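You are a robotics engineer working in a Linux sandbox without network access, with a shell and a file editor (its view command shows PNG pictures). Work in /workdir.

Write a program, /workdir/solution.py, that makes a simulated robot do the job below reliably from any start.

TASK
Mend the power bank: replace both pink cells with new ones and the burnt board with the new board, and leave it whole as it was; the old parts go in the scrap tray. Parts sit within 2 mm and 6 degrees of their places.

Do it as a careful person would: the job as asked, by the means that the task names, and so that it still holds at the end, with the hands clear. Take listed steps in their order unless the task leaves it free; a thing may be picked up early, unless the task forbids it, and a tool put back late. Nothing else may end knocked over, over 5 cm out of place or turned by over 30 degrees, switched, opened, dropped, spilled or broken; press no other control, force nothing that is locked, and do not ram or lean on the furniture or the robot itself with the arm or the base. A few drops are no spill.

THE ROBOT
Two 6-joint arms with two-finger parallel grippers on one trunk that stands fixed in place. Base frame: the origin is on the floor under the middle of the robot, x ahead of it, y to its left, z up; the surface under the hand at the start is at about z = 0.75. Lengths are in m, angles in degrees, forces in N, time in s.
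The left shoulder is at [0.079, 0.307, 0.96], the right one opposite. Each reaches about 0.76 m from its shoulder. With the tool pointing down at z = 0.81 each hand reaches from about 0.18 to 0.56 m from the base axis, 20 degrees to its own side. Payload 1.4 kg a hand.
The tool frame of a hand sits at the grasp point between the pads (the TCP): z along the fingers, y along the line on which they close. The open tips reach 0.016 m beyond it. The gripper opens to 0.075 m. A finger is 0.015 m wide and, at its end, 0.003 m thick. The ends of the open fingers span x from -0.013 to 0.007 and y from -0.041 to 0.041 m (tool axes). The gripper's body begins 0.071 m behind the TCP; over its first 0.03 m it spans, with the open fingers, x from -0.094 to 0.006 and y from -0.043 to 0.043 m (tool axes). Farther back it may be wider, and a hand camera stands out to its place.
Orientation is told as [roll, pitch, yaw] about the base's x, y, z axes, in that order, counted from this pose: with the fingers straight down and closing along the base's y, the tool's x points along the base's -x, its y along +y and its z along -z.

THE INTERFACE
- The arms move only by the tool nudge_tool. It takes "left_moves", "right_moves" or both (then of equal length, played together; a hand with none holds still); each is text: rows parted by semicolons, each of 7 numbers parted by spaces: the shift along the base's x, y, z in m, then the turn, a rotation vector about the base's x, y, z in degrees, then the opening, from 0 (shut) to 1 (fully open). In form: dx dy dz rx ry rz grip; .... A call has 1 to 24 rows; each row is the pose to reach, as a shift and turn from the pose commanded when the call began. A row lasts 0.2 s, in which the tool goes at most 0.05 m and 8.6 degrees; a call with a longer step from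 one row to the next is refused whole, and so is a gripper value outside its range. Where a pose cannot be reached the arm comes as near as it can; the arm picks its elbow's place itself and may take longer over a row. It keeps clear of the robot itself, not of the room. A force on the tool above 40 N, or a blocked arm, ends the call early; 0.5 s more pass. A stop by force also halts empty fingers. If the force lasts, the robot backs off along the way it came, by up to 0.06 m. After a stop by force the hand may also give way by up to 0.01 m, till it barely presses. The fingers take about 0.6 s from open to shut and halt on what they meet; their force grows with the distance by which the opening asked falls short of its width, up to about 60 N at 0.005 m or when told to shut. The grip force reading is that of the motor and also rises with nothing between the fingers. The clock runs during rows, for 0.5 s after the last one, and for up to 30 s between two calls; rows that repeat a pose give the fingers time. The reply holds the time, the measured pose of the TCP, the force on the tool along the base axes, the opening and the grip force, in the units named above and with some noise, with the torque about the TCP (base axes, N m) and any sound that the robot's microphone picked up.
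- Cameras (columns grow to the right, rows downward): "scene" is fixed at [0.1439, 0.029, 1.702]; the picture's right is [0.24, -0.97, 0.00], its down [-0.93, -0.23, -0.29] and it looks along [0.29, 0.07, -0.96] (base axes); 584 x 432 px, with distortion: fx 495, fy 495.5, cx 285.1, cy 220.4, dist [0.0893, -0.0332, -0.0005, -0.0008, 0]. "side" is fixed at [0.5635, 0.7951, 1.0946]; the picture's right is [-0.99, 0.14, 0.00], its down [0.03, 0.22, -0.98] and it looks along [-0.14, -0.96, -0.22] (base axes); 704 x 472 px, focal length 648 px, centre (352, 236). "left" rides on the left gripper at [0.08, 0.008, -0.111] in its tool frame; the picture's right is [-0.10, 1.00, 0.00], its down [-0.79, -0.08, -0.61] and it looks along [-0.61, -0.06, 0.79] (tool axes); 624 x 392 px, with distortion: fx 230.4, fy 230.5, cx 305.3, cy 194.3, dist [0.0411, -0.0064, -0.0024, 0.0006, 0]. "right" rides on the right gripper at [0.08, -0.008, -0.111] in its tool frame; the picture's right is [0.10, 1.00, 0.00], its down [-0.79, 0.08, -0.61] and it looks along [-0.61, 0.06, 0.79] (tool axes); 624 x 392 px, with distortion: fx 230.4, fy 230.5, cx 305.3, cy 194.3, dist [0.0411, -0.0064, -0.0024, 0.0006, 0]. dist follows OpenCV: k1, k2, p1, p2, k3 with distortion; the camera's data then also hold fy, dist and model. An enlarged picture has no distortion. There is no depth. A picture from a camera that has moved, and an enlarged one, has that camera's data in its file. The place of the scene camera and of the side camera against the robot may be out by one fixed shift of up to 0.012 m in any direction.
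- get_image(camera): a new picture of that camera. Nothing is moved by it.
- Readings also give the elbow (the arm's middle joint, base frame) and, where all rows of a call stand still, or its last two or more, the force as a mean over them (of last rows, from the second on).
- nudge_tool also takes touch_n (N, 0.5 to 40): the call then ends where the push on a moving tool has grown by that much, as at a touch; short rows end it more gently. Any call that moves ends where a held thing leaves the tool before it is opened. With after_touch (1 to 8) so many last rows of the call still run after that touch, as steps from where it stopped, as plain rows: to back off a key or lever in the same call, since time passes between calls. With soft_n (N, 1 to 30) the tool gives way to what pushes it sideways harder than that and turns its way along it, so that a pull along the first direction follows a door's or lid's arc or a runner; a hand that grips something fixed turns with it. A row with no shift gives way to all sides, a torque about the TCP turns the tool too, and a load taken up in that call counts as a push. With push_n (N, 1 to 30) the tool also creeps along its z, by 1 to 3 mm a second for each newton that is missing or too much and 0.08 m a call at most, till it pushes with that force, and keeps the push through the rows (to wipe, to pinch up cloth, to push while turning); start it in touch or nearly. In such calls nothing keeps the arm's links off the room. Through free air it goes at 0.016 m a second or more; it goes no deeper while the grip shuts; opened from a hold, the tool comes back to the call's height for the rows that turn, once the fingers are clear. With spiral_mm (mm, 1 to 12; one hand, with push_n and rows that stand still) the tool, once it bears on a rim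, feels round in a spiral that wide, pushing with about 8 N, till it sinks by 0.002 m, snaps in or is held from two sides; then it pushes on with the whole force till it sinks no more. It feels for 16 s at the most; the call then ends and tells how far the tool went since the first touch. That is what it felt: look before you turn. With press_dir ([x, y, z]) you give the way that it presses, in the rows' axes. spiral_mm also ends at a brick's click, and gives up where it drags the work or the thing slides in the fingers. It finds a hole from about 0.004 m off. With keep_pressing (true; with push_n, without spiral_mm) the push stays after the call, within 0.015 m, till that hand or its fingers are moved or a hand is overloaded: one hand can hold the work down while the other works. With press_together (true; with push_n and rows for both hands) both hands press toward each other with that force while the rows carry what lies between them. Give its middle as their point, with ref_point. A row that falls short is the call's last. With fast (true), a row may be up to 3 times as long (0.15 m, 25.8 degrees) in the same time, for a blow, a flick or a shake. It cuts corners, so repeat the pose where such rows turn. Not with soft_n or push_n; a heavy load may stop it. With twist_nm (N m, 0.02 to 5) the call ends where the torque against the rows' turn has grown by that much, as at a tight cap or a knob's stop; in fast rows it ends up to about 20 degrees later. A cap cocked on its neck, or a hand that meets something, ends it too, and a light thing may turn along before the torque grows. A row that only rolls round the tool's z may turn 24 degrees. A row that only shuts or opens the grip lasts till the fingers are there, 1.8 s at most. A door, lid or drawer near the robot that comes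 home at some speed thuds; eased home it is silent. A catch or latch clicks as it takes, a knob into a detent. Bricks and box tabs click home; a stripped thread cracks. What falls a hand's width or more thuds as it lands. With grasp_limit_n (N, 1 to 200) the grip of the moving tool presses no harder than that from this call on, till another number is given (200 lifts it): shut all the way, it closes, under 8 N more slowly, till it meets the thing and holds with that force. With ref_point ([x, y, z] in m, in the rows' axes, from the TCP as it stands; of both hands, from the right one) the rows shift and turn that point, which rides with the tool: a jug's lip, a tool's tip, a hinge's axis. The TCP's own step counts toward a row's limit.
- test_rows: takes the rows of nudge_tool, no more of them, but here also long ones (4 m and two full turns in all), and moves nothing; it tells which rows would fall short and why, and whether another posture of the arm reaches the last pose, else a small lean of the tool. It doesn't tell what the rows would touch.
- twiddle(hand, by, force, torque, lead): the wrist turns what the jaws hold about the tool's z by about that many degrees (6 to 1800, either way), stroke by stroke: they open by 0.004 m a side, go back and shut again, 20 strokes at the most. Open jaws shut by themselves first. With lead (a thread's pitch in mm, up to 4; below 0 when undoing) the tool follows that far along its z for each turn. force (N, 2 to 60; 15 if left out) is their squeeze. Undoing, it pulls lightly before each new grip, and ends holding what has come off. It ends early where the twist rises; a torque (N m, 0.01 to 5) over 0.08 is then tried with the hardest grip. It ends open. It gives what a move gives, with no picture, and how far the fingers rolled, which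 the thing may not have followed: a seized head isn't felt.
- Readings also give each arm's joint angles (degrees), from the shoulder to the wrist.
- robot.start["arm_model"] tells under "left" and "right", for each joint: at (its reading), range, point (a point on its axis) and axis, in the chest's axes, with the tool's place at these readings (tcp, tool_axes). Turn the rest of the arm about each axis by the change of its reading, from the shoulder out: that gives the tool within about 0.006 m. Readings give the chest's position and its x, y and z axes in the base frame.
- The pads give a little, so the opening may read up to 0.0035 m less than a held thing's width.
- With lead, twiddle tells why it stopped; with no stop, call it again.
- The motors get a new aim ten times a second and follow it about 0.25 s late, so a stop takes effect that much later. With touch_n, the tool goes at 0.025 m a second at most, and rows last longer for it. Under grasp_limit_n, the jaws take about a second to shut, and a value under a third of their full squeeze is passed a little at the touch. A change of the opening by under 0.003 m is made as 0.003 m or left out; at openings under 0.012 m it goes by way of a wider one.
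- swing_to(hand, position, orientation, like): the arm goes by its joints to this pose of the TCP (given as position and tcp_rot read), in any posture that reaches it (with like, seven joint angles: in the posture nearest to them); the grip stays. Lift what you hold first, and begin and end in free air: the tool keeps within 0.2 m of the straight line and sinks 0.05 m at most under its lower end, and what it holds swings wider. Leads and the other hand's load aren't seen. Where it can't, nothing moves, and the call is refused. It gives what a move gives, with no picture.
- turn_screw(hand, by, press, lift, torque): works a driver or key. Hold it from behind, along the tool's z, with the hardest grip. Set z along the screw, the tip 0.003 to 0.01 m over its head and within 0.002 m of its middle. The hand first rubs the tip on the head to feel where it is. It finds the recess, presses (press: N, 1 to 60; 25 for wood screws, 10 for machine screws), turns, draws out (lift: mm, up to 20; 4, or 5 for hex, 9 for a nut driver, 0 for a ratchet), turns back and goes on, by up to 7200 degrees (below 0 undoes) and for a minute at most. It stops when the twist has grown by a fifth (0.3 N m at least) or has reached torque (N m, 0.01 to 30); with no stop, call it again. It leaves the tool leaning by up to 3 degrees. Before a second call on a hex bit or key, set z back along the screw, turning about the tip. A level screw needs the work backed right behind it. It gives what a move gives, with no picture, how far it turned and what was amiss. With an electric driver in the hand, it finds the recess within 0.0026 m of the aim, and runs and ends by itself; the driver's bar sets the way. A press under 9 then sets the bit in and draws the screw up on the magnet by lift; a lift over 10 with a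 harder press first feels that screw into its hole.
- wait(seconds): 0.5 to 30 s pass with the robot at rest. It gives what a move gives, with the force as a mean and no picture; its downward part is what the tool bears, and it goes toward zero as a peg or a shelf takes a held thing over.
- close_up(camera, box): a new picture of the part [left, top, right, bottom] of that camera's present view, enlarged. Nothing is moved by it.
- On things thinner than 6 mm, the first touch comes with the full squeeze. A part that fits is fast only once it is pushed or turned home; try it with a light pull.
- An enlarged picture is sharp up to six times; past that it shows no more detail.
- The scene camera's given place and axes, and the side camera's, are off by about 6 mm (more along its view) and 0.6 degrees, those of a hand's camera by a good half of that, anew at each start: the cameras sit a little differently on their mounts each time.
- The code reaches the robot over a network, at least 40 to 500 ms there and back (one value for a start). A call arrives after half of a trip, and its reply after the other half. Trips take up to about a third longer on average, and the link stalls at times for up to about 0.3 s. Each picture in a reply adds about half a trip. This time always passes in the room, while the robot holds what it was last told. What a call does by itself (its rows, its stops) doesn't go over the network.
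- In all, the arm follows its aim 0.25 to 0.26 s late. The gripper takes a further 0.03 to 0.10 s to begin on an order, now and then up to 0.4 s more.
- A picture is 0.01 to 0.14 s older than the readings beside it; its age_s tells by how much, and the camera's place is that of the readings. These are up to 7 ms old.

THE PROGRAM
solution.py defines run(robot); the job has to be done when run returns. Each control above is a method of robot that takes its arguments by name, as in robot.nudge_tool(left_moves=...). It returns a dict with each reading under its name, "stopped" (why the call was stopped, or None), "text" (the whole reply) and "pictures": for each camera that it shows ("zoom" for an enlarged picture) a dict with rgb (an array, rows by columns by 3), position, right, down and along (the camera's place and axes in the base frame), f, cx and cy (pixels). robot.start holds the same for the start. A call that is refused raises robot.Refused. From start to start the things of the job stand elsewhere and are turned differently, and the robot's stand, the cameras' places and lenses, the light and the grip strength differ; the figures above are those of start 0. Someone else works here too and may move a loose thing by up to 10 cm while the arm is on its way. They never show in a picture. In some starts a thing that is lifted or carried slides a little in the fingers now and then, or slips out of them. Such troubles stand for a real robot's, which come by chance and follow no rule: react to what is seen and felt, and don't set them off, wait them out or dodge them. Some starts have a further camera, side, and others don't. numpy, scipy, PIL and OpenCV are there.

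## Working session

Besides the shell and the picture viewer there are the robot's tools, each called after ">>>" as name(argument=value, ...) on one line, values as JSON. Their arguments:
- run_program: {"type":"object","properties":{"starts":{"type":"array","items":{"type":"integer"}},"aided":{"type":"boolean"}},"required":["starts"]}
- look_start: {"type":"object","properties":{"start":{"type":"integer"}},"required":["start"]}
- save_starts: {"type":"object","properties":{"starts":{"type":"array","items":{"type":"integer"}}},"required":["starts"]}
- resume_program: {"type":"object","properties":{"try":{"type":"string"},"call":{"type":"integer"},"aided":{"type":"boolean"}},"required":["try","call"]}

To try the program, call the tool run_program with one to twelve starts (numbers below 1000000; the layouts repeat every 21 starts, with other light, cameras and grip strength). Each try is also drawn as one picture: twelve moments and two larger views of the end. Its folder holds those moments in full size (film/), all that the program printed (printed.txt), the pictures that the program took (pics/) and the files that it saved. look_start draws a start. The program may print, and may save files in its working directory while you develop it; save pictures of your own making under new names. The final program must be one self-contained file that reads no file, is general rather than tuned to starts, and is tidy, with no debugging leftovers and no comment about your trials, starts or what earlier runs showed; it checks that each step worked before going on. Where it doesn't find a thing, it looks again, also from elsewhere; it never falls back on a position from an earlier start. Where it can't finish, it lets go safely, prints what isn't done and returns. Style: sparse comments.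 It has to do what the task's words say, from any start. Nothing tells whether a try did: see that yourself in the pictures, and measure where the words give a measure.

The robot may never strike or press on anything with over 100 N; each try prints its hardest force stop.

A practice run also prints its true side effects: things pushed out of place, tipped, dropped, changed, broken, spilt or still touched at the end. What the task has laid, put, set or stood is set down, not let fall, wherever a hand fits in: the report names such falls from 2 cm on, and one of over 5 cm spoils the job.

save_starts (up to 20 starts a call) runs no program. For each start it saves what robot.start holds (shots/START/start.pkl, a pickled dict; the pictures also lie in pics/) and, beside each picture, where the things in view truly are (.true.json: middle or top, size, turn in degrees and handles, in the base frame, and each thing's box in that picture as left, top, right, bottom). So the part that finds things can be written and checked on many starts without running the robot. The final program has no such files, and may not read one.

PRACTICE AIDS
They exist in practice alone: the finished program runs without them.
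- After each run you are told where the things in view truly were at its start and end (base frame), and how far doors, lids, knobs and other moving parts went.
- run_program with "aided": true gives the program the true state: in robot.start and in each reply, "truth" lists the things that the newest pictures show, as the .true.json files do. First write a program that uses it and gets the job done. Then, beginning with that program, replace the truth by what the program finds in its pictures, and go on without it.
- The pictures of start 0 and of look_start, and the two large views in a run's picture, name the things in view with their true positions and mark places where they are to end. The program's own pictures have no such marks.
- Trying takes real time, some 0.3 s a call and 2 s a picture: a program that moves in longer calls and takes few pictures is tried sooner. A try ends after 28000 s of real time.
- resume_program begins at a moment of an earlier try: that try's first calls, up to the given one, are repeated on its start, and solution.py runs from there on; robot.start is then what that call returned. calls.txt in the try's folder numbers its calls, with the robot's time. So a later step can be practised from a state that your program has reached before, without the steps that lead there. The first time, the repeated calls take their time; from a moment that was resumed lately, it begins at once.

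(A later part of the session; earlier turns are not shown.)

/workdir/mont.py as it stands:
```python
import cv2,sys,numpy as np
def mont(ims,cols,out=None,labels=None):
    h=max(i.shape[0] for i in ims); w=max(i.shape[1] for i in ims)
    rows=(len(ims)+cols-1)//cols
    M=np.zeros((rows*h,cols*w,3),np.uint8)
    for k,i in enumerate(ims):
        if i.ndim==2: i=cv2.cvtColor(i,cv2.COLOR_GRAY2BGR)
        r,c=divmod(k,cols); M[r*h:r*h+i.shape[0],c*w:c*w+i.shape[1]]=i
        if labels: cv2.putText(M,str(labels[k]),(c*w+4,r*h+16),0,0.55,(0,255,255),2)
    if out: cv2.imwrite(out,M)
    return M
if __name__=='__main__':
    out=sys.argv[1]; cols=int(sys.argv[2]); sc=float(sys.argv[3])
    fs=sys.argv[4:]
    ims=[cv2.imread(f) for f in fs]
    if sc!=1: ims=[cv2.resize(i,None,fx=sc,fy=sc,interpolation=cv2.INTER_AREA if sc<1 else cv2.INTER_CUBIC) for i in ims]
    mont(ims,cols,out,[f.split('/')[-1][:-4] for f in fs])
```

```bash
cd /workdir && cat src/c_vision.py src/d_shapes.py
```

```text
# ---------------------------------------------------------------- fitting shapes to pictures

class View:
    """A picture and the pose of its camera (x right, y down, z along)."""

    def __init__(self, picture, T=None):
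        self.rgb = np.asarray(picture["rgb"]).astype(np.float32)
        self.given = camera_pose(picture)
        self.T = self.given if T is None else T
        self.f = np.array([picture["f"], picture.get("fy", picture["f"])], float)
        self.c = np.array([picture["cx"], picture["cy"]], float) - PIXEL_CENTRE
        self.dist = picture.get("dist")
        self.size = np.array(self.rgb.shape[1::-1])
        self.smooth = {}

    @property
    def eye(self):
        return self.T[:3, 3]

    def project(self, P):
        Q = (np.asarray(P, float) - self.eye) @ self.T[:3, :3]
        u = Q[..., :2] / np.maximum(Q[..., 2:], 1e-3)
        if self.dist is not None:
            k1, k2, p1, p2 = self.dist[:4]
            x, y = u[..., 0], u[..., 1]
            r = x * x + y * y
            s = 1 + k1 * np.minimum(r, 3) + k2 * np.minimum(r, 3) ** 2
            u = np.stack([x * s + 2 * p1 * x * y + p2 * (r + 2 * x * x),
                          y * s + p1 * (r + 2 * y * y) + 2 * p2 * x * y], -1)
        return u * self.f + self.c

    def inside(self, u, margin=0):
        return np.all((u >= margin) & (u <= self.size - 1 - margin), axis=-1)

    def sample(self, u, blur=0.0):
        if blur not in self.smooth:
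            self.smooth[blur] = cv2.GaussianBlur(self.rgb, (0, 0), blur) if blur else self.rgb
        grid = np.clip(u, -1, 4000).reshape(len(u), -1, 2).astype(np.float32)
        out = cv2.remap(self.smooth[blur], grid, None, cv2.INTER_LINEAR, borderMode=cv2.BORDER_REPLICATE)
        return out.reshape(u.shape[:-1] + (3,))


def camera_pose(picture):
    u, _, vt = np.linalg.svd(np.c_[picture["right"], picture["down"], picture["along"]])
    return pose(picture["position"], u @ vt)


PIXEL_CENTRE = 0.0
WIDE, CLOSE = (9, 6, 4, 2.5, 2.5), (5, 3, 2.5)
LIGHT, DARK = (1 / 3,) * 3, (-1 / 3,) * 3


def edge(a, b, out, colour, step=2.0, weight=1.0):
    """Rows of point, tangent, outward side, colour contrast and weight along a line given in mm."""
    a, b = np.array(a, float), np.array(b, float)
    length = norm(b - a)
    n = max(1, int(length / step))
    t = (np.arange(n)[:, None] + 0.5) / n
    t = 0.5 + (t - 0.5) * max(0.0, 1 - 1.0 / length)
    return np.c_[(a + t * (b - a)) * MM, np.tile(np.r_[unit(b - a), unit(out), colour, weight], (n, 1))]


class Box:
    """The outline of a box. A shaded one also shows creases, and none of the edges of a face seen edge-on."""

    def __init__(self, x, y, z, colour, step=2.0, weight=1.0, shaded=False, skip=()):
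        self.span = np.array([x, y, z], float)
        self.shaded = shaded
        self.edges = []
        for along in range(3):
            i, j = [k for k in range(3) if k != along]
            for si, sj in itertools.product((0, 1), repeat=2):
                names = "xXyYzZ"[2 * i + si], "xXyYzZ"[2 * j + sj]
                if any(all(letter in names for letter in word) for word in skip):
                    continue
                a, b, out = np.zeros(3), np.zeros(3), np.zeros(3)
                a[along], b[along] = self.span[along]
                a[i] = b[i] = self.span[i, si]
                a[j] = b[j] = self.span[j, sj]
                out[i], out[j] = 2 * si - 1, 2 * sj - 1
                self.edges.append((i, si, j, sj, edge(a, b, out, colour, step, weight),
                                   edge(a, b, out, LIGHT, step, -0.5 * weight)))

    def rows(self, eye, focal):
        e = eye / MM
        clear = np.c_[self.span[:, 0] - e, e - self.span[:, 1]]
        size = self.span[:, 1] - self.span[:, 0]
        scale = focal / np.square(e - self.span.mean(1)).sum()
        lines = []
        for i, si, j, sj, outline, crease in self.edges:
            widths = clear[i, si] * size[j] * scale, clear[j, sj] * size[i] * scale
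            if self.shaded and any(1 < w < 4 for w in widths):
                continue
            if (widths[0] > 0) != (widths[1] > 0):
                lines.append(outline)
            elif self.shaded and widths[0] > 0:
                lines.append(crease if min(widths) > 1 else outline[:0])
        return lines


class Drum:
    """The outline of a cylinder along x; bands are (from, to, colour) in mm, rings (x, side, colour)."""

    def __init__(self, radius, bands, rings, centre=(0, 0)):
        self.radius, self.bands, self.rings, self.centre = radius, bands, rings, np.array([0.0, *centre])
        self.ends = {-1: bands[0][0], 1: bands[-1][1]}

    def rows(self, eye, focal):
        e, r = eye / MM - self.centre, self.radius
        towards, half = math.atan2(e[2], e[1]), math.acos(min(1.0, r / math.hypot(e[1], e[2])))
        lines = []
        for a in (towards - half, towards + half):
            out = np.array([0, math.cos(a), math.sin(a)])
            for start, end, colour in self.bands:
                lines.append(edge(self.centre + r * out + (start, 0, 0), self.centre + r * out + (end, 0, 0),
                                  out, colour))
        for x, side, colour in self.rings:
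            facing = x == self.ends[side] and side * (e[0] - x) > 0
            a = towards + (math.pi + np.linspace(-1, 1, 16) * (math.pi - half) * 0.9 if facing
                           else np.linspace(-1, 1, 14) * half * 0.85)
            out = np.c_[0 * a, np.cos(a), np.sin(a)]
            lines.append(np.c_[(self.centre + r * out + (x, 0, 0)) * MM, np.cross((1, 0, 0), out),
                               out * facing + (side, 0, 0), np.tile(np.r_[colour, 1.5], (len(a), 1))])
        return lines


class Marks:
    """Lines that lie where they are from whatever side they are seen."""

    def __init__(self, *lines):
        self.lines = list(lines)

    def rows(self, eye, focal):
        return self.lines


def patch(points, z, colour, step=2.0, weight=1.0):
    P = np.c_[np.array(points, float), np.full(len(points), z)]
    lines = []
    for a, b in zip(P, np.roll(P, -1, 0)):
        out = np.cross(b - a, UP)
        lines.append(edge(a, b, out * np.sign(out @ (a - P.mean(0))), colour, step, weight))
    return Marks(*lines)


class Placed:
    """A shape as a part of a larger one."""

    def __init__(self, shape, T):
        self.shape, self.T = shape, T

    def rows(self, eye, focal):
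        rows = self.shape.rows(apply(inv(self.T), eye), focal).copy()
        rows[:, :9] = (rows[:, :9].reshape(-1, 3, 3) @ self.T[:3, :3].T).reshape(-1, 9)
        rows[:, :3] += self.T[:3, 3]
        return [rows]


class Shape:
    def __init__(self, parts, solids):
        self.parts, self.solids = parts, solids
        self.corners = np.vstack([solid.corners for solid in solids])

    def rows(self, eye, focal):
        return np.vstack([np.zeros((0, 13))] + [r for part in self.parts for r in part.rows(eye, focal)])

    def outline(self, view, T, hidden_by=()):
        eye = apply(inv(T), view.eye)
        rows = self.rows(eye, view.f[0])
        keep = np.ones(len(rows), bool)
        for solid in self.solids:
            keep &= ~solid.hides(eye, rows[:, :3] + 0.3 * MM * rows[:, 6:9], 0.8 * MM)
        P = apply(T, rows[:, :3])
        for solid in hidden_by:
            keep &= ~solid.hides(view.eye, P)
        return rows[keep & view.inside(view.project(P), 4)]

    def at(self, T, grow=0.0):
        return [solid.at(T, grow) for solid in self.solids]

    def joined(self, others):
        """This shape with others, given as (shape, pose), fixed to it."""
        return Shape(self.parts + [Placed(*other) for other in others],
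                     self.solids + [solid for shape, T in others for solid in shape.at(T)])


def edge_normals(view, T, rows):
    P = apply(T, rows[:, :3])
    u = view.project(P)
    along = unit(view.project(P + 1e-4 * rows[:, 3:6] @ T[:3, :3].T) - u)
    n = np.c_[-along[:, 1], along[:, 0]]
    out = view.project(P + 1e-4 * rows[:, 6:9] @ T[:3, :3].T) - u
    return u, along, n * np.where((n * out).sum(1) < 0, -1, 1)[:, None]


def pixel_motion(view, T, rows):
    """How each point moves in the picture for a small shift and turn of the shape."""
    P = apply(T, rows[:, :3])
    u = view.project(P)
    D = np.stack([(view.project(P + 1e-5 * e) - u) / 1e-5 for e in np.eye(3)], -1)
    return np.concatenate([D, np.cross((P - T[:3, 3])[:, None], D)], -1)


def contrast(inner, outer, rows):
    """Relative step in the wanted colour from outside to inside; weight below 0 takes either sign."""
    shape = (len(rows),) + (1,) * (inner.ndim - 2)
    step = ((inner - outer) * rows[:, 9:12].reshape(shape + (3,))).sum(-1)
    step = np.where(rows[:, 12].reshape(shape) < 0, np.abs(step), step)
    return step, step / ((inner + outer).mean(-1) / 2 + 25)


def search(view, shape, T, hidden_by, reach, swing):
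    """The level shift and turn of the shape at which its outline matches best."""
    rows = shape.outline(view, T, hidden_by)
    if len(rows) < 8:
        return T
    rows = rows[::max(1, len(rows) // 130)]
    u, _, n = edge_normals(view, T, rows)
    J = pixel_motion(view, T, rows)
    scale = np.median(np.linalg.norm(J[:, :, :2], axis=1).max(axis=1))
    step = max(1.2 / scale, reach / 12)
    arm = max(np.linalg.norm(rows[:, :2], axis=1).max(), 0.01)
    shifts = np.arange(-round(reach / step), round(reach / step) + 1) * step
    count = min(8, round(swing * DEG * arm / step / 1.2))
    turns = np.linspace(-swing, swing, 2 * count + 1) * DEG if count else np.zeros(1)
    grid = np.array([(x, y, 0, 0, 0, a) for x in shifts for y in shifts for a in turns])
    at = u[:, None] + np.einsum("nij,gj->ngi", J, grid)
    width = round(max(1.2, 0.7 * step * scale), 1)
    _, c = contrast(view.sample(at - width * n[:, None], width * 0.7),
                    view.sample(at + width * n[:, None], width * 0.7), rows)
    score = np.abs(rows[:, 12]) @ (c / (np.abs(c) + 0.25)) / np.abs(rows[:, 12]).sum()
    score -= 0.01 * ((grid[:, :2] / reach) ** 2).sum(1)
    return nudged(T, grid[np.argmax(score)])


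def find_edges(view, T, rows, reach):
    """For each outline point: its normal, the pixel where the edge is, and how clear it is."""
    u, along, n = edge_normals(view, T, rows)
    s = np.arange(-reach - 2, reach + 2.1, 0.5)
    t = np.linspace(-2, 2, 5)
    at = u[:, None, None] + s[None, :, None, None] * n[:, None, None] + t[None, None, :, None] * along[:, None, None]
    profile = view.sample(at, 0.7).mean(2)
    step, c = contrast(profile[:, :-4], profile[:, 4:], rows)
    s = s[2:-2]
    peak = np.zeros_like(step, bool)
    peak[:, 1:-1] = (step[:, 1:-1] >= step[:, :-2]) & (step[:, 1:-1] > step[:, 2:]) & (step[:, 1:-1] > 0)
    merit = np.where(peak, np.sqrt(np.abs(c)) * np.exp(-0.5 * (s / reach) ** 2), 0)
    k = np.clip(merit.argmax(1), 1, len(s) - 2)
    i = np.arange(len(rows))
    a, b, d = step[i, k - 1], step[i, k], step[i, k + 1]
    offset = s[k] + 0.5 * np.clip((a - d) / np.minimum(2 * (a - 2 * b + d), -1e-6), -0.5, 0.5)
    clear = np.where(merit[i, k] > 0, np.clip((c[i, k] - 0.025) / 0.12, 0, 1), 0)
    return n, u + offset[:, None] * n, clear


class Fit:
    def __init__(self, T, info=None, share=0.0, count=0):
        self.T, self.share, self.count = T, share, count
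        self.info = np.zeros((6, 6)) if info is None else info


def spread(shift, height, tilt, yaw):
    """Information matrix of a pose known within these mm and degrees."""
    return np.diag(sigmas(shift, height, tilt, yaw) ** -2)


def fit(view, shape, T, prior, hidden_by=(), reach=0.0, swing=0.0, rounds=CLOSE):
    """Refine the pose T of a shape against the edges in the picture."""
    anchor = T
    if reach:
        T = search(view, shape, T, hidden_by, reach, swing)
    result = Fit(T)
    for width in rounds:
        rows = shape.outline(view, T, hidden_by)
        if len(rows) < 8:
            return Fit(T)
        n, found, clear = find_edges(view, T, rows, width)
        J = np.einsum("ni,nij->nj", n, pixel_motion(view, T, rows))
        base = clear * np.abs(rows[:, 12]) / (0.8 + 0.1 * width) ** 2
        for tolerance in (width * 0.7, width * 0.45, width * 0.3, width * 0.3):
            miss = (n * (found - view.project(apply(T, rows[:, :3])))).sum(1)
            w = base / (1 + (miss / tolerance) ** 2) ** 2
            info = (J * w[:, None]).T @ J
            T = nudged(T, np.linalg.solve(info + prior, J.T @ (w * miss) + prior @ gap(anchor, T)))
        good = (np.abs(miss) < 1.3) & (clear > 0.3)
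        result = Fit(T, info, float(np.abs(rows[good, 12]).sum() / np.abs(rows[:, 12]).sum()), int(good.sum()))
    return result


# ---------------------------------------------------------------- what the things look like (mm)

TABLE = 0.75
PINK, RED, GREEN = (0.8, -0.3, 0.0), (1.0, -0.5, -0.5), (-0.6, 1.0, -0.4)
YELLOW, BLUE, BROWN = (0.3, 0.7, -1.0), (-1.0, 0.0, 1.0), (0.9, 0.3, -0.8)


def both(make):
    return [make(1), make(-1)]


def span(a, b, side):
    return tuple(sorted((a * side, b * side)))


@functools.lru_cache(None)
def finger_shape(width):
    front = np.array([(4.1, 2.67, 16), (4.57, 7.57, -12.1), (4.96, 18.95, -40)])
    back = np.array([(-6.1, 0, 16), (-19.1, 0, 1.6), (-31.2, 0, -18)])
    lines, solids = [], []
    for s in (1, -1):
        def put(P):
            return (np.asarray(P, float) + (0, width / 2, 0)) * (1, s, 1)
        for i in (0, 1):
            lines.append(edge(*put(front[i:i + 2]), (0, s, 0), DARK, 1.5))
            if width > 40:
                lines.append(edge(*put(back[i:i + 2]), (0, -s, 0), DARK, 1.5, 0.5))
        lines.append(edge(*put([(4.1, 0, 16), (4.1, 1.6, 16)]), (0.7, 0, 0.7), DARK, 0.4, 2))
        for ends in (((16, -6, 2.7), (-12, -34, 7.6)), ((-12, -34, 7.6), (-62, -96, 27))):
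            solids.append(Solid(put([(x, y, z) for z, rear, thick in ends for x in (5, rear) for y in (0, thick)]) * MM))
    solids.append(block((-96, 12), (-50, 50), (-200, -68)))
    return Shape([Marks(*lines)], solids)


def cell_shape(colour, band):
    drum = Drum(9, [(-32.5, 24, colour), (24, 31.7, RED)], [(-32.5, -1, colour), (24, 1, band), (31.7, 1, RED)])
    return Shape([drum], [rod((-32.5, 31.7), 8.8)])


def board_shape(card, shell):
    parts = [Box((-11, 11), (-23, 23), (0, 1.6), card, 1.5)]
    parts += both(lambda s: Box((-11.5, 2.5), span(8.5, 21.5, s), (1.6, 7.6), shell, 1.5, shaded=True))
    solids = [block((-11, 11), (-23, 23), (0, 1.6)), block((3, 9), (-3, 3), (1.6, 6)), block((-11.5, -5), (-4, 4), (1.6, 4.5))]
    return Shape(parts, solids + both(lambda s: block((-11.5, 2.5), span(8.5, 21.5, s), (1.6, 7.6))))


CASE = Shape(
    [Box((-66, 38), (-29, 29), (0, 9), DARK, 2.5, 0.4, shaded=True, skip=("X",)),
     patch([(43.5, -21.5), (60.5, -21.5), (60.5, 21.5), (43.5, 21.5)], 27, LIGHT, 2.0, -0.5)]
    + both(lambda s: patch([(-37, 10 * s), (-34, 10 * s), (-34, 22 * s), (-37, 22 * s)], 17, LIGHT, 1.0))
    + both(lambda s: Box((34, 37), span(10, 22, s), (4, 17), RED, 1.0, skip=("z",))),
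    [block((-66, -64), (-29, 29), (0, 9)), block((38, 66), (-29, 29), (0, 26.5)), block((-66, 38), (-29, 29), (0, 2))]
    + both(lambda s: block((-66, 38), span(27, 29, s), (0, 9)))
    + both(lambda s: block((-37, -34), span(10, 22, s), (2, 16.8))))
LID = Shape([Box((-52, 52), (-29, 29), (0, 18), LIGHT, shaded=True, skip=("xz", "Xz"))],
            [block((-52, 52), (-29, 29), (0, 18))])
CLIP = Shape([Box((-7, 7), (-25.4, 25.4), (12, 14), YELLOW, 1.5),
              Box((-4.5, 4.5), (-5, 5), (0, 12), YELLOW, 1.5, skip=("Z",))],
             [block((-7, 7), (-25.4, 25.4), (12, 14)), block((-4.5, 4.5), (-5, 5), (0, 12))]
             + both(lambda s: block((-7, 7), span(24, 25.4, s), (9.5, 12))))
OLD_CELL, NEW_CELL = cell_shape(PINK, (0, 0.3, 0.7)), cell_shape(GREEN, (-0.7, 0.7, 0))
OLD_BOARD, NEW_BOARD = board_shape(BROWN, LIGHT), board_shape(BLUE, LIGHT)
SEATS = {"lid": pose((-0.014, 0, 0.009)), "clip": pose((0, 0, 0.010)), "board": pose((-0.051, 0, 0.009)),
         "left cell": pose((0, 0.016, 0.013)), "right cell": pose((0, -0.016, 0.013))}
```

```bash
cd /workdir && cat src/e_sight.py devhook.py e.py dev.py fm.py
```

```text
# ---------------------------------------------------------------- keeping track of things

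class Thing:
    """Something on the bench: loose, seated in the case, or in a hand."""

    def __init__(self, name, shape):
        self.name, self.shape = name, shape
        self.seat = self.arm = self.in_hand = None


class Sight:
    def __init__(self, robot):
        self.link, self.estimate = Link(robot), Estimate()
        self.arms = {hand: Arm(self.link, self.estimate, hand) for hand in HANDS}
        self.case = Thing("power bank", CASE)
        self.things = []
        self.lenses = {}
        for camera in ("scene",) + HANDS:
            picture = (robot.start.get("pictures") or {}).get(camera)
            if picture is None:
                picture = self.link.call("get_image", camera=camera)["pictures"][camera]
            lens = View(picture)
            if camera in HANDS:
                lens.T = inv(self.arms[camera].reading) @ lens.T
            self.lenses[camera] = lens
        self.estimate.set("scene", self.lenses["scene"].T, sigmas(7, 10, 0.7, 0.7))

    def where(self, thing):
        if thing.arm:
            return thing.arm.T @ thing.in_hand
        if thing.seat:
            return self.estimate.value[self.case] @ SEATS[thing.seat]
        return self.estimate.value[thing]

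    def note(self, thing, T, sigma):
        """The thing now lies loose at about T."""
        if thing.arm:
            thing.arm.load = None
        thing.seat = thing.arm = None
        self.estimate.set(thing, T, sigma)
        if thing not in self.things:
            self.things.append(thing)

    def shape_of(self, thing):
        if thing is not self.case:
            return thing.shape
        seated = [t for t in self.things if t.seat]
        shown = [t for t in seated if t.seat == "lid"] or seated
        return CASE.joined([(t.shape, SEATS[t.seat]) for t in shown])

    def placed(self, camera, given):
        """The true pose of a camera, from the one that its picture gives."""
        if camera == "scene":
            return self.estimate.value["scene"] @ inv(self.lenses["scene"].T) @ given
        arm = self.arms[camera]
        return arm.T @ self.estimate.value[camera, "mount"] @ inv(arm.reading) @ given

    def lens(self, camera, tool=None):
        """The view of a camera as it stands, or with its hand at the pose tool; it holds no new picture."""
        view = copy.copy(self.lenses[camera])
        if camera == "scene":
            view.T = self.estimate.value["scene"]
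        else:
            view.T = (self.arms[camera].T if tool is None else tool) @ self.estimate.value[camera, "mount"] @ view.T
        return view

    def snap(self, camera, points=None, margin=0.01):
        """A new picture, enlarged to the given points."""
        if points is None:
            picture = self.link.call("get_image", camera=camera)["pictures"][camera]
        else:
            lens = self.lens(camera)
            u = lens.project(points)
            room = margin * lens.f[0] / norm(np.mean(points, 0) - lens.eye)
            low, high = np.maximum(u.min(0) - room, 0), np.minimum(u.max(0) + room, lens.size)
            half = lens.size * np.clip(((high - low) / lens.size).max(), 1 / 6, 1) / 2
            middle = np.clip((low + high) / 2, half, lens.size - half)
            box = [int(v) for v in np.r_[middle - half, middle + half]]
            picture = self.link.call("close_up", camera=camera, box=box)["pictures"]["zoom"]
        view = View(picture, self.placed(camera, camera_pose(picture)))
        view.camera = camera
        return view

    def blockers(self, thing):
        solids = []
        for arm in self.arms.values():
            solids += finger_shape(round(arm.width)).at(arm.T, 1.0 * MM)
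        near = self.where(thing)[:3, 3]
        for other in self.things:
            if other is not thing and not (other.seat and thing is self.case):
                T = self.where(other)
                if norm(T[:3, 3] - near) < 0.16:
                    solids += other.shape.at(T, 0.8 * MM if other.arm else 0.0)
        return solids

    def errors(self, camera, thing):
        """How the filter's unknowns move a thing against the camera."""
        p = self.where(thing)[:3, 3]
        if camera == "scene":
            return {thing: np.eye(6), "scene": -lever(p - self.estimate.value["scene"][:3, 3])}
        arm = self.arms[camera]
        T = arm.T
        A = lever(p - T[:3, 3])
        joints = -A @ jacobian(camera, arm.q) * DEG
        return {thing: np.eye(6), (camera, "zero"): joints, (camera, "play"): joints,
                (camera, "mount"): -A @ np.kron(np.eye(2), T[:3, :3])}

    def learn(self, parts, found, T, prior, noise):
        spread_ = np.linalg.inv(found.info + spread(500, 500, 500, 500))
        miss = spread_ @ (found.info + prior) @ gap(found.T, T)
        self.estimate.update(parts, miss, spread_ + np.diag(noise ** 2))

    def measure(self, view, thing, stray=0.3, need=0.55):
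        """Fit a loose thing, which may have strayed by so many mm, and tell the filter; True if it was seen."""
        key, T = thing, self.where(thing)
        self.estimate.fade(key, np.ones(6), sigmas(stray, 0, 0, stray * 0.7))
        parts = self.errors(view.camera, thing)
        doubt = self.estimate.doubt(parts)
        prior = np.linalg.inv(doubt + np.diag(sigmas(0.5, 0.5, 0.3, 0.3) ** 2))
        lateral = math.sqrt(doubt[:3, :3].trace())
        shape, hidden = self.shape_of(thing), self.blockers(thing)
        found = fit(view, shape, T, prior, hidden, reach=min(0.03, 2 * lateral + MM),
                    swing=min(15.0, 2.5 * math.sqrt(doubt[5, 5]) / DEG), rounds=WIDE if lateral > 3 * MM else CLOSE)
        self.last_fit = (view, shape, found, hidden)
        if found.share < need or found.count < 25:
            return False
        far = norm(T[:3, 3] - view.eye)
        self.learn(parts, found, T, prior, sigmas(0.1 + 0.6 * far, 0.15 + 1.5 * far, 0.4, 0.1))
        view.T = self.placed(view.camera, view.given)
        return True

    def look(self, camera, thing, stray=0.3):
        T = self.where(thing)
        doubt = self.estimate.doubt(self.errors(camera, thing))
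        margin = 0.006 + 2 * math.sqrt(doubt[:3, :3].trace()) + 2 * stray * MM
        return self.measure(self.snap(camera, apply(T, self.shape_of(thing).corners), margin), thing, stray)

    def measure_held(self, view, thing, sigma):
        """Fit a thing between the fingers; True if it was seen there."""
        tool = thing.arm.T
        T = tool @ thing.in_hand
        axes = np.kron(np.eye(2), tool[:3, :3])
        prior = axes @ np.diag(sigma ** -2) @ axes.T
        hidden = self.blockers(thing)
        found = fit(view, thing.shape, T, prior, hidden, reach=2.5 * sigma[0], swing=0,
                    rounds=WIDE if sigma[0] > MM else CLOSE)
        self.last_fit = (view, thing.shape, found, hidden)
        if found.share < 0.5 or found.count < 20:
            return False
        thing.in_hand = inv(tool) @ found.T
        return True

    def see_fingers(self, arm):
        """Find how the hand's camera sits, from the outline of the fingers."""
        key = arm.hand, "mount"
        shape = finger_shape(round(arm.width, 1))
        view = self.snap(arm.hand, apply(arm.T, [(0.004, y, z) for y in (-0.05, 0.05) for z in (0.016, -0.03)]))
        view.T = inv(arm.T) @ view.T
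        doubt = self.estimate.doubt({key: np.eye(6)})
        prior = np.linalg.inv(doubt + np.diag(sigmas(0.3, 0.3, 0.1, 0.1) ** 2))
        outline = Shape(shape.parts, shape.solids[-1:])
        found = fit(view, outline, np.eye(4), prior, reach=2.5 * math.sqrt(doubt[1, 1]) + MM,
                    rounds=(14, 10) + WIDE)
        self.last_fit = (view, outline, found, ())
        if found.share < 0.6:
            return False
        self.learn({key: -np.eye(6)}, found, np.eye(4), prior, sigmas(0.2, 0.2, 0.3, 0.3))
        return True


# ======== DEV ONLY
import pickle, os, time
np.set_printoptions(precision=2, suppress=True, linewidth=170)
S6 = np.array([1e3] * 3 + [1 / DEG] * 3)
DEV = {"n": 0, "log": []}
def dev_draw(view, shape, T, hid):
    im = (255 * (np.clip(view.rgb[:, :, ::-1], 0, 255) / 255) ** .65).astype(np.uint8).copy()
    rows = shape.outline(view, T, hid)
    if len(rows):
        n, found, clear = find_edges(view, T, rows, 2.5)
        u = view.project(apply(T, rows[:, :3])); miss = np.abs((n * (found - u)).sum(1))
        for a, m, c in zip(u, miss, clear):
            cv2.circle(im, tuple(int(v) for v in np.round(a * 8)), 8, (0, 255, 0) if m < 1.3 and c > .3 else (255, 0, 255), -1, cv2.LINE_AA, 3)
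    return im
_fit = fit
def fit(view, shape, T, prior, hidden_by=(), **k):
    r = _fit(view, shape, T, prior, hidden_by, **k)
    DEV["n"] += 1
    import sys
    fr = sys._getframe(1); th = fr.f_locals.get("thing"); name = fr.f_code.co_name + ":" + (th.name if th else "")
    im = dev_draw(view, shape, r.T, hidden_by)
    cv2.putText(im, "%d %s %.2f" % (DEV["n"], name, r.share), (3, 14), 0, .5, (0, 255, 255))
    cv2.imwrite("f%04d.jpg" % DEV["n"], im, [1, 85])
    print("   fit", DEV["n"], "c%d" % DEV.get("calls", 0), getattr(view, "camera", ""), name, "%.2f" % r.share, r.count, (gap(r.T, T) * S6).round(1))
    if DEV.get("keep"):
        pic = dict(rgb=view.rgb.astype(np.uint8), f=view.f[0], fy=view.f[1], cx=view.c[0], cy=view.c[1], dist=view.dist,
                   position=view.T[:3, 3], right=view.T[:3, 0], down=view.T[:3, 1], along=view.T[:3, 2])
        pickle.dump(dict(name=name, pic=pic, T0=T, T=r.T, prior=prior, k=k, hid=[(s.corners, s.planes) for s in hidden_by],
                         seats=[(t.name, t.seat) for t in DEV["sight"].things if t.seat]), open("f%04d.pkl" % DEV["n"], "wb"))
    return r
_call = Link.call
def call(self, name, **a):
    r = _call(self, name, **a); DEV["calls"] = DEV.get("calls", 0) + 1
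    if r.get("truth"): DEV["truth"] = r["truth"]
    known = ("clock", "left_", "right_", "chest", "left joints", "right joints")
    extra = [l for l in r.get("text", "").splitlines() if not l.startswith(known)] if name not in ("close_up", "get_image") else []
    if extra or r.get("stopped"): print("  >> c%d" % DEV["calls"], name, r.get("stopped"), extra)
    return r
Link.call = call
_init = Sight.__init__
def init(self, robot):
    DEV["sight"] = self; DEV["truth"] = robot.start.get("truth"); _init(self, robot)
Sight.__init__ = init
def true(name):
    return [t for t in DEV["truth"] or [] if t["name"] == name]
def tool(x,y,z,tilt,yaw=0):
    T=turn(2,yaw)@turn(1,tilt)@DOWN; T[:3,3]=np.array([x,y,z])*MM-T[:3,:3]@[0,0,TIP*MM]; return T
def go(a,T): a.ramp([ik(a.hand,T)[0]-a.error])
def servo(s,a,thing,rel,tol=.8,n=5):
    for i in range(n):
        a.move(s.where(thing)@rel); s.look(a.hand,thing)
        e=gap(s.where(thing)@rel,a.T)*S6; print('  servo',e.round(1))
        if norm(e[:3])<tol: break
def hold(s,R):
    rel=pose((.052,0,.027))@turn(2,90)@turn(0,45)@DOWN@pose((0,0,-TIP*MM))
    R.grip(0); go(R,shifted(s.where(s.case)@rel,UP*.06)); s.look('right',s.case)
    servo(s,R,s.case,shifted(rel,UP*.006),1.5,3)
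    R.move(shifted(s.where(s.case)@rel,-UP*.006)); print('touch',gap(s.where(s.case)@rel,R.T)*S6,R.force)
    q=R.joints; R.press(-25*UP); print('pressed',gap(s.where(s.case)@rel,R.T)*S6,R.force); return q
def unhold(s,R,q):
    R.ramp([q]); R.move(shifted(R.T,UP*.06)); go(R,pose((.25,-.35,.95))@DOWN)
def pull(s,L,th,n=12):
    T0=L.T; a0=fk(L.hand,L.aim)
    for i in range(1,n):
        L.ramp([ik(L.hand,shifted(a0,UP*.006*i))[0]]); d=gap(L.T,T0)*S6; print('  pull',i*6,d.round(1),L.force.round(1),L.width)
        if d[2]>10: break
    th.in_hand=inv(T0)@s.where(th); th.seat=None; th.arm=L; L.load=th
def run(robot):
    s=Sight(robot); DEV['keep']=1; L,R=s.arms['left'],s.arms['right']
    t=true('power bank case')[0]; s.note(s.case,flat(*t['centre'][:2],TABLE,t['yaw']),sigmas(10,.2,.1,2))
    P={}
    for n,sh,seat in(('lid',LID,'lid'),('clip',CLIP,'clip'),('c1',OLD_CELL,'left cell'),('c2',OLD_CELL,'right cell'),('b',OLD_BOARD,'board')):
        th=P[n]=Thing(n,sh); th.seat=seat; s.things.append(th)
    for a in(L,R):
        a.settle(); s.see_fingers(a); a.grip(25); s.see_fingers(a); a.grip(75); print(gap(s.estimate.value[a.hand,'mount'],np.eye(4))*S6)
    go(R,pose((.25,-.35,.95))@DOWN); go(L,pose((.25,.35,.95))@DOWN); s.look('scene',s.case)
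    C=lambda:s.where(s.case)
    for rel in(tool(20,0,110,0),tool(20,0,90,-20,30),tool(0,0,60,-20)): go(L,C()@rel); s.look('left',s.case)
    q=hold(s,R)
    for z in(45,30,17): servo(s,L,s.case,tool(-5,0,z,-20),1.2,3)
    L.grip(0); print('grip',L.width); s.look('left',s.case)
    pull(s,L,P['lid']); L.move(shifted(L.T,UP*.02))
    s.measure_held(s.snap('left',apply(s.where(P['lid']),LID.corners)),P['lid'],sigmas(2,2,3,3))
    unhold(s,R,q)
    spot=C()@pose((-.01,.085*(-1 if C()[0,1]>0 else 1),0)); 
    go(L,shifted(spot,UP*.05)@inv(P['lid'].in_hand))
    for z in(10,4,0,-4): L.move(shifted(spot,UP*z*MM)@inv(P['lid'].in_hand)); print('set',z,gap(s.where(P['lid']),spot)*S6,L.force)
    L.relax(); L.grip(75); s.note(P['lid'],spot,sigmas(2,.2,.1,2)); L.move(shifted(L.T,UP*.05)); s.look('left',P['lid'])
    go(L,C()@tool(0,0,60,-20)); s.look('left',s.case,2); L.grip(62)
    q=hold(s,R)
    for z in(40,28,20): servo(s,L,s.case,tool(0,0,z,-20),1.,3)
    L.grip(0); print('grip',L.width); pull(s,L,P['clip']); L.move(shifted(L.T,UP*.02))
    s.measure_held(s.snap('left',apply(s.where(P['clip']),CLIP.corners)),P['clip'],sigmas(2,2,5,3))
    spot=s.where(P['lid'])@pose((0,0,.018))
    go(L,shifted(spot,UP*.04)@inv(P['clip'].in_hand))
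    for z in(10,4,0,-3): L.move(shifted(spot,UP*z*MM)@inv(P['clip'].in_hand)); print('set',z,gap(s.where(P['clip']),spot)*S6,L.force)
    L.relax(); L.grip(62); s.note(P['clip'],spot,sigmas(2,.2,.1,2)); L.move(shifted(L.T,UP*.04)); s.look('left',P['clip'])
    print('CALLS',DEV['calls'])
    L.grip(55); go(L,C()@tool(-55,0,50,-20)); s.look('left',s.case,1)
    for z in(30,20,12): servo(s,L,s.case,tool(-55,0,z,-20),1.,3)
    L.grip(0); print('grip',L.width); pull(s,L,P['b']); L.move(shifted(L.T,UP*.02))
    s.measure_held(s.snap('left',apply(s.where(P['b']),OLD_BOARD.corners)),P['b'],sigmas(2,2,5,3))
    s.look('left',s.case)
    def away(th,spot):
        go(L,shifted(spot,UP*.05)@inv(th.in_hand))
        for z in(10,2,-3): L.move(shifted(spot,UP*z*MM)@inv(th.in_hand)); print('set',z,gap(s.where(th),spot)*S6,L.force)
        L.relax(); L.grip(L.width+10); s.note(th,spot,sigmas(2,.2,.1,2)); L.move(shifted(L.T,UP*.05)); s.look('left',th)
    away(P['b'],C()@pose((-.095,-.03,0)))
    for n,y,spot in(('c1',16,(-.1,-.08,.009)),('c2',-16,(-.17,.1,.009))):
        L.grip(25); go(L,C()@tool(-8,y,50,-20)); s.look('left',s.case,1)
        for z in(30,20,10): servo(s,L,s.case,tool(-8,y,z,-20),1.,3)
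        L.grip(0); print('grip',L.width); pull(s,L,P[n]); L.move(shifted(L.T,UP*.02))
        s.measure_held(s.snap('left',apply(s.where(P[n]),OLD_CELL.corners)),P[n],sigmas(2,2,5,3)); s.look('left',s.case)
        away(P[n],C()@pose(spot))
    unhold(s,R,q); L.grip(75)
    for rel in(tool(20,0,110,0),tool(20,0,60,-20,30),tool(10,0,60,-20,-30),tool(0,0,40,-20),tool(-10,0,40,-40),tool(40,0,40,10)): go(L,C()@rel); s.look('left',s.case)
    go(L,pose((.25,.35,.95))@DOWN); s.look('scene',s.case)
    for rel in(tool(-20,0,90,0,180),tool(-20,0,60,-20,150),tool(-10,0,60,-10,210),tool(-30,0,40,-20,180),tool(0,-20,40,-20,90)): go(R,C()@rel); s.look('right',s.case)
    pickle.dump((s.estimate.value[s.case],s.estimate.value['left','zero']),open('log.pkl','wb'))
import sys,glob,os,json,pickle
def load(*names):
    g={}
    src=''.join(open(f).read() for f in sorted(glob.glob('/workdir/src/*.py')) if not names or os.path.basename(f)[0] in names)
    exec(compile(src,'sol','exec'),g); return g
import numpy as np, cv2
np.set_printoptions(precision=2,suppress=True,linewidth=170)
from mont import mont
def readpic(f):
    p=json.load(open(f[:-4]+'.json')); p={k:(np.array(v) if isinstance(v,list) else v) for k,v in p.items()}
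    p['rgb']=cv2.imread(f)[:,:,::-1].copy(); return p
def draw(G,view,items,sc=2,gam=1):
    im=np.clip(view.rgb[:,:,::-1],0,255); im=(255*(im/255)**gam).astype(np.uint8)
    im=cv2.resize(im,None,fx=sc,fy=sc,interpolation=cv2.INTER_CUBIC)
    for shape,T,hid in items:
        rows=shape.outline(view,T,hid)
        if not len(rows): continue
        n,found,clear=G['find_edges'](view,T,rows,2.5)
        u=view.project(G['apply'](T,rows[:,:3])); miss=np.abs((n*(found-u)).sum(1))
        for a,m,c in zip(u,miss,clear):
            cv2.circle(im,tuple(np.round(((a+.5)*sc-.5)*8).astype(int)),8,(0,255,0) if m<1.3 and c>.3 else (255,0,255),-1,cv2.LINE_AA,3)
    return im
def bundle(G,make,x0,sig,obs,poses,priors,widths=(6,4,2.5,2.5),verbose=True):
    """make(x,k)->Shape for obs k; obs=[(view,pose index,hidden)]; poses refined too."""
    ed=G['edge']; counts={}; state={'i':0,'k':0}
    def edge2(a,b,out,colour,step=2.0,weight=1.0):
        L=np.linalg.norm(np.array(a,float)-b); key=(state['k'],state['i']); state['i']+=1
        n=counts.setdefault(key,max(1,int(L/step)))
        return ed(a,b,out,colour,L/(n+.5),weight)
    def mk(x,k):
        state['i']=0; state['k']=k; G['edge']=edge2
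        try: return make(x,k)
        finally: G['edge']=ed
    x=np.array(x0,float); x0=x.copy(); sig=np.array(sig,float)*np.ones(len(x)); poses=list(poses); P0=list(poses); n=len(x)
    ap,inv=G['apply'],G['inv']
    for w in widths:
        N=n+6*len(poses); H=np.zeros((N,N)); g=np.zeros(N); tot=[]
        for k,(v,j,hid) in enumerate(obs):
            T=poses[j]; sh=mk(x,k); eye=ap(inv(T),v.eye)
            allr=lambda s:s.rows(eye,v.f[0])
            A=allr(sh); rows=sh.outline(v,T,hid)
            if len(rows)<5: continue
            idx=[np.argmin(np.abs(A[:,:9]-r[:9]).sum(1)) for r in rows]
            nn,found,clear=G['find_edges'](v,T,rows,w)
            u=v.project(ap(T,rows[:,:3])); miss=(nn*(found-u)).sum(1)
            J=np.zeros((len(rows),N))
            for i in range(n):
                xx=x.copy(); xx[i]+=1e-3; B=allr(mk(xx,k))
                if len(B)==len(A): J[:,i]=(nn*(v.project(ap(T,B[idx,:3]))-u)).sum(1)/1e-3
            J[:,n+6*j:n+6*j+6]=np.einsum('ni,nij->nj',nn,G['pixel_motion'](v,T,rows))
            W=clear/(1+(miss/(w*.45))**2)**2
            H+=(J*W[:,None]).T@J; g+=J.T@(W*miss); tot+=list(miss[clear>.3])
        H[:n,:n]+=np.diag(1/sig**2); g[:n]+=(x0-x)/sig**2
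        for j in range(len(poses)):
            s=slice(n+6*j,n+6*j+6); H[s,s]+=priors[j]; g[s]+=priors[j]@G['gap'](P0[j],poses[j])
        d=np.linalg.solve(H,g); x+=d[:n]; poses=[G['nudged'](T,d[n+6*j:n+6*j+6]) for j,T in enumerate(poses)]
        if verbose: print('w',w,'median miss %.2f'%np.median(np.abs(tot)),len(tot))
    return x,np.sqrt(np.diag(np.linalg.inv(H)))[:n],poses
def ortho(G,v,T,z,xs,ys,sc=8,gam=.5,grid=5,plane='xy'):
    a,b=np.meshgrid(np.arange(xs[0],xs[1],1/sc),np.arange(ys[1],ys[0],-1/sc))
    P=np.stack({'xy':[a,b,0*a+z],'yz':[0*a+z,a,b],'xz':[a,0*a+z,b]}[plane],-1)*1e-3
    im=v.sample(v.project(G['apply'](T,P)))[:,:,::-1]; im=np.ascontiguousarray((255*(im/255)**gam).astype(np.uint8))
    for x in range(int(np.ceil(xs[0]/grid))*grid,int(xs[1]),grid):
        for y in range(int(np.ceil(ys[0]/grid))*grid,int(ys[1]),grid):
            cv2.circle(im,(int((x-xs[0])*sc),int((ys[1]-y)*sc)),1,(255,255,0),-1)
            if y==int(np.ceil(ys[0]/grid))*grid and x%10==0: cv2.putText(im,str(x),(int((x-xs[0])*sc)-8,im.shape[0]-3),0,.45,(0,255,255))
            if x==int(np.ceil(xs[0]/grid))*grid and y%10==0: cv2.putText(im,str(y),(1,int((ys[1]-y)*sc)+4),0,.45,(0,255,255))
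    return im
import sys,cv2
from mont import mont
run=sys.argv[1]; cols=int(sys.argv[2]); sc=float(sys.argv[3]); ids=[]
for a in sys.argv[4:]:
    if '-' in a: x,y=a.split('-'); ids+=range(int(x),int(y)+1)
    else: ids.append(int(a))
ims=[cv2.imread(f'runs/{run}/f{i:04d}.jpg') for i in ids]
mont([cv2.resize(i,(int(624*sc),int(i.shape[0]*624*sc/i.shape[1])),interpolation=cv2.INTER_AREA) for i in ims if i is not None],cols,'v/a.png')
```

```bash
cd /workdir; cat t4.py mont.py; ls runs/019_start9 | head -20; ls shots/0 shots/0/pics
```

```text
from dev import *
def truth(s):
    out=[]
    for f in glob.glob(f'shots/{s}/pics/*.true.json'):
        d=json.load(open(f)); d=d if isinstance(d,list) else d['things']
        for t in d:
            k=(t['name'],tuple(t.get('centre',t.get('top',()))))
            if k not in [(o['name'],tuple(o.get('centre',o.get('top',())))) for o in out]: out.append(t)
    return out
if __name__=='__main__':
    ims=[]; names=set()
    for s in range(20):
        T=truth(s)
        im=np.full((400,480,3),255,np.uint8)
        px=lambda x,y:(int(240-y*450),int(390-x*450))
        for sg in (1,-1):
            cv2.circle(im,px(.06,.3*sg),int(.52*450),(200,200,200),1); cv2.circle(im,px(.06,.3*sg),8,(0,0,0),-1)
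        for t in T:
            names.add(t['name'])
            if 'centre' not in t or 'size' not in t: continue
            col={'power bank case':(0,0,0),'red scrap tray':(0,0,255),'new green cell':(0,160,0),'new board':(255,0,0),'large water bottle':(255,0,255),'white spares tray':(150,150,150)}.get(t['name'],(0,180,220))
            if t['name'] in('white power bank lid','burnt board'): continue
            c,sn=np.cos(np.radians(t['yaw'])),np.sin(np.radians(t['yaw'])); a,b=t['size'][0]/2,t['size'][1]/2
            P=[px(t['centre'][0]+c*u-sn*v,t['centre'][1]+sn*u+c*v) for u,v in((a,b),(-a,b),(-a,-b),(a,-b))]
            cv2.polylines(im,[np.array(P)],True,col,1); cv2.line(im,P[0],P[3],col,3)
        ims.append(im)
        g=lambda n:[(t['centre'][0],t['centre'][1],t['yaw']) for t in T if t['name']==n]
        print(s,'case',g('power bank case'),'board',g('new board'),'cells',g('new green cell'),'scrap',g('red scrap tray'),'bottle',[x[:2] for x in g('large water bottle')])
    print(names)
    mont(ims,5,'v/a.png',[str(i) for i in range(20)])
import cv2,sys,numpy as np
def mont(ims,cols,out=None,labels=None):
    h=max(i.shape[0] for i in ims); w=max(i.shape[1] for i in ims)
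    rows=(len(ims)+cols-1)//cols
    M=np.zeros((rows*h,cols*w,3),np.uint8)
    for k,i in enumerate(ims):
        if i.ndim==2: i=cv2.cvtColor(i,cv2.COLOR_GRAY2BGR)
        r,c=divmod(k,cols); M[r*h:r*h+i.shape[0],c*w:c*w+i.shape[1]]=i
        if labels: cv2.putText(M,str(labels[k]),(c*w+4,r*h+16),0,0.55,(0,255,255),2)
    if out: cv2.imwrite(out,M)
    return M
if __name__=='__main__':
    out=sys.argv[1]; cols=int(sys.argv[2]); sc=float(sys.argv[3])
    fs=sys.argv[4:]
    ims=[cv2.imread(f) for f in fs]
    if sc!=1: ims=[cv2.resize(i,None,fx=sc,fy=sc,interpolation=cv2.INTER_AREA if sc<1 else cv2.INTER_CUBIC) for i in ims]
    mont(ims,cols,out,[f.split('/')[-1][:-4] for f in fs])
calls.txt
f0001.jpg
f0001.pkl
f0002.jpg
f0002.pkl
f0003.jpg
f0003.pkl
f0004.jpg
f0004.pkl
f0005.jpg
f0005.pkl
f0006.jpg
f0006.pkl
f0007.jpg
f0007.pkl
f0008.jpg
f0008.pkl
f0009.jpg
f0009.pkl
f0010.jpg
shots/0:
pics
start.pkl

shots/0/pics:
000_left.json
000_left.png
000_left.true.json
000_right.json
000_right.png
000_right.true.json
000_scene.json
000_scene.png
000_scene.true.json
000_side.json
000_side.png
000_side.true.json
```

```bash
cd /workdir && python3 fm.py 019_start9 3 0.8 75-86; grep -n "fit" runs/019_start9/printed.txt | awk '{print $3,$4,$5,$6,$7,$8}' | tr '\n' ';' | head -c 5000
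```

```text
1 c2 left see_fingers: 0.98 131;2 c4 left see_fingers: 0.99 83;3 c7 right see_fingers: 0.95 133;4 c9 right see_fingers: 1.00 84;5 c13 scene measure:power bank 0.84;6 c16 left measure:power bank 0.88;7 c18 left measure:power bank 0.19;8 c20 left measure:power bank 0.91;9 c23 right measure:power bank 0.90;10 c25 right measure:power bank 0.91;11 c27 right measure:power bank 0.91;12 c29 right measure:power bank 0.91;13 c33 left measure:power bank 0.94;14 c35 left measure:power bank 0.93;15 c37 left measure:power bank 0.94;16 c39 left measure:power bank 0.92;17 c41 left measure:power bank 0.90;18 c43 left measure:power bank 0.91;19 c45 left measure:power bank 0.91;20 c47 left measure:power bank 0.88;21 c52 left measure_held:lid 0.97 139;22 c64 left measure:lid 1.00 180;23 c66 left measure:power bank 0.76;24 c70 right measure:power bank 0.64;25 c72 right measure:power bank 0.61;26 c74 right measure:power bank 0.60;27 c76 right measure:power bank 0.61;28 c80 left measure:power bank 0.78;29 c82 left measure:power bank 0.78;30 c84 left measure:power bank 0.79;31 c86 left measure:power bank 0.80;32 c88 left measure:power bank 0.78;33 c90 left measure:power bank 0.76;34 c92 left measure:power bank 0.77;35 c94 left measure:power bank 0.75;36 c96 left measure:power bank 0.75;37 c102 left measure_held:clip 0.75 65;38 c111 left measure:clip 0.50 53;39 c114 left measure:power bank 0.76;40 c116 left measure:power bank 0.73;41 c118 left measure:power bank 0.72;42 c120 left measure:power bank 0.72;43 c122 left measure:power bank 0.76;44 c124 left measure:power bank 0.72;45 c126 left measure:power bank 0.73;46 c128 left measure:power bank 0.74;47 c134 left measure_held:b 0.49 61;48 c135 left measure:power bank 0.78;49 c143 left measure:b 0.35 65;50 c146 left measure:power bank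 0.81;51 c148 left measure:power bank 0.81;52 c150 left measure:power bank 0.81;53 c152 left measure:power bank 0.81;54 c154 left measure:power bank 0.79;55 c156 left measure:power bank 0.82;56 c158 left measure:power bank 0.82;57 c160 left measure:power bank 0.80;58 c162 left measure:power bank 0.83;59 c164 left measure:power bank 0.79;60 c170 left measure_held:c1 1.00 68;61 c171 left measure:power bank 0.74;62 c179 left measure:c1 0.96 102;63 c182 left measure:power bank 0.81;64 c184 left measure:power bank 0.68;65 c186 left measure:power bank 0.70;66 c188 left measure:power bank 0.72;67 c190 left measure:power bank 0.71;68 c192 left measure:power bank 0.68;69 c194 left measure:power bank 0.67;70 c196 left measure:power bank 0.68;71 c198 left measure:power bank 0.67;72 c205 left measure_held:c2 0.94 63;73 c206 left measure:power bank 0.82;74 c214 left measure:c2 0.95 101;75 c220 left measure:power bank 0.72;76 c222 left measure:power bank 0.01;77 c224 left measure:power bank 0.07;78 c226 left measure:power bank 0.10;79 c228 left measure:power bank 0.10;80 c230 left measure:power bank 0.07;81 c233 scene measure:power bank 0.00;82 c235 right measure:power bank 0.03;83 c237 right measure:power bank 0.11;84 c239 right measure:power bank 0.01;85 c241 right measure:power bank 0.08;86 c243 right measure:power bank 0.06;
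```

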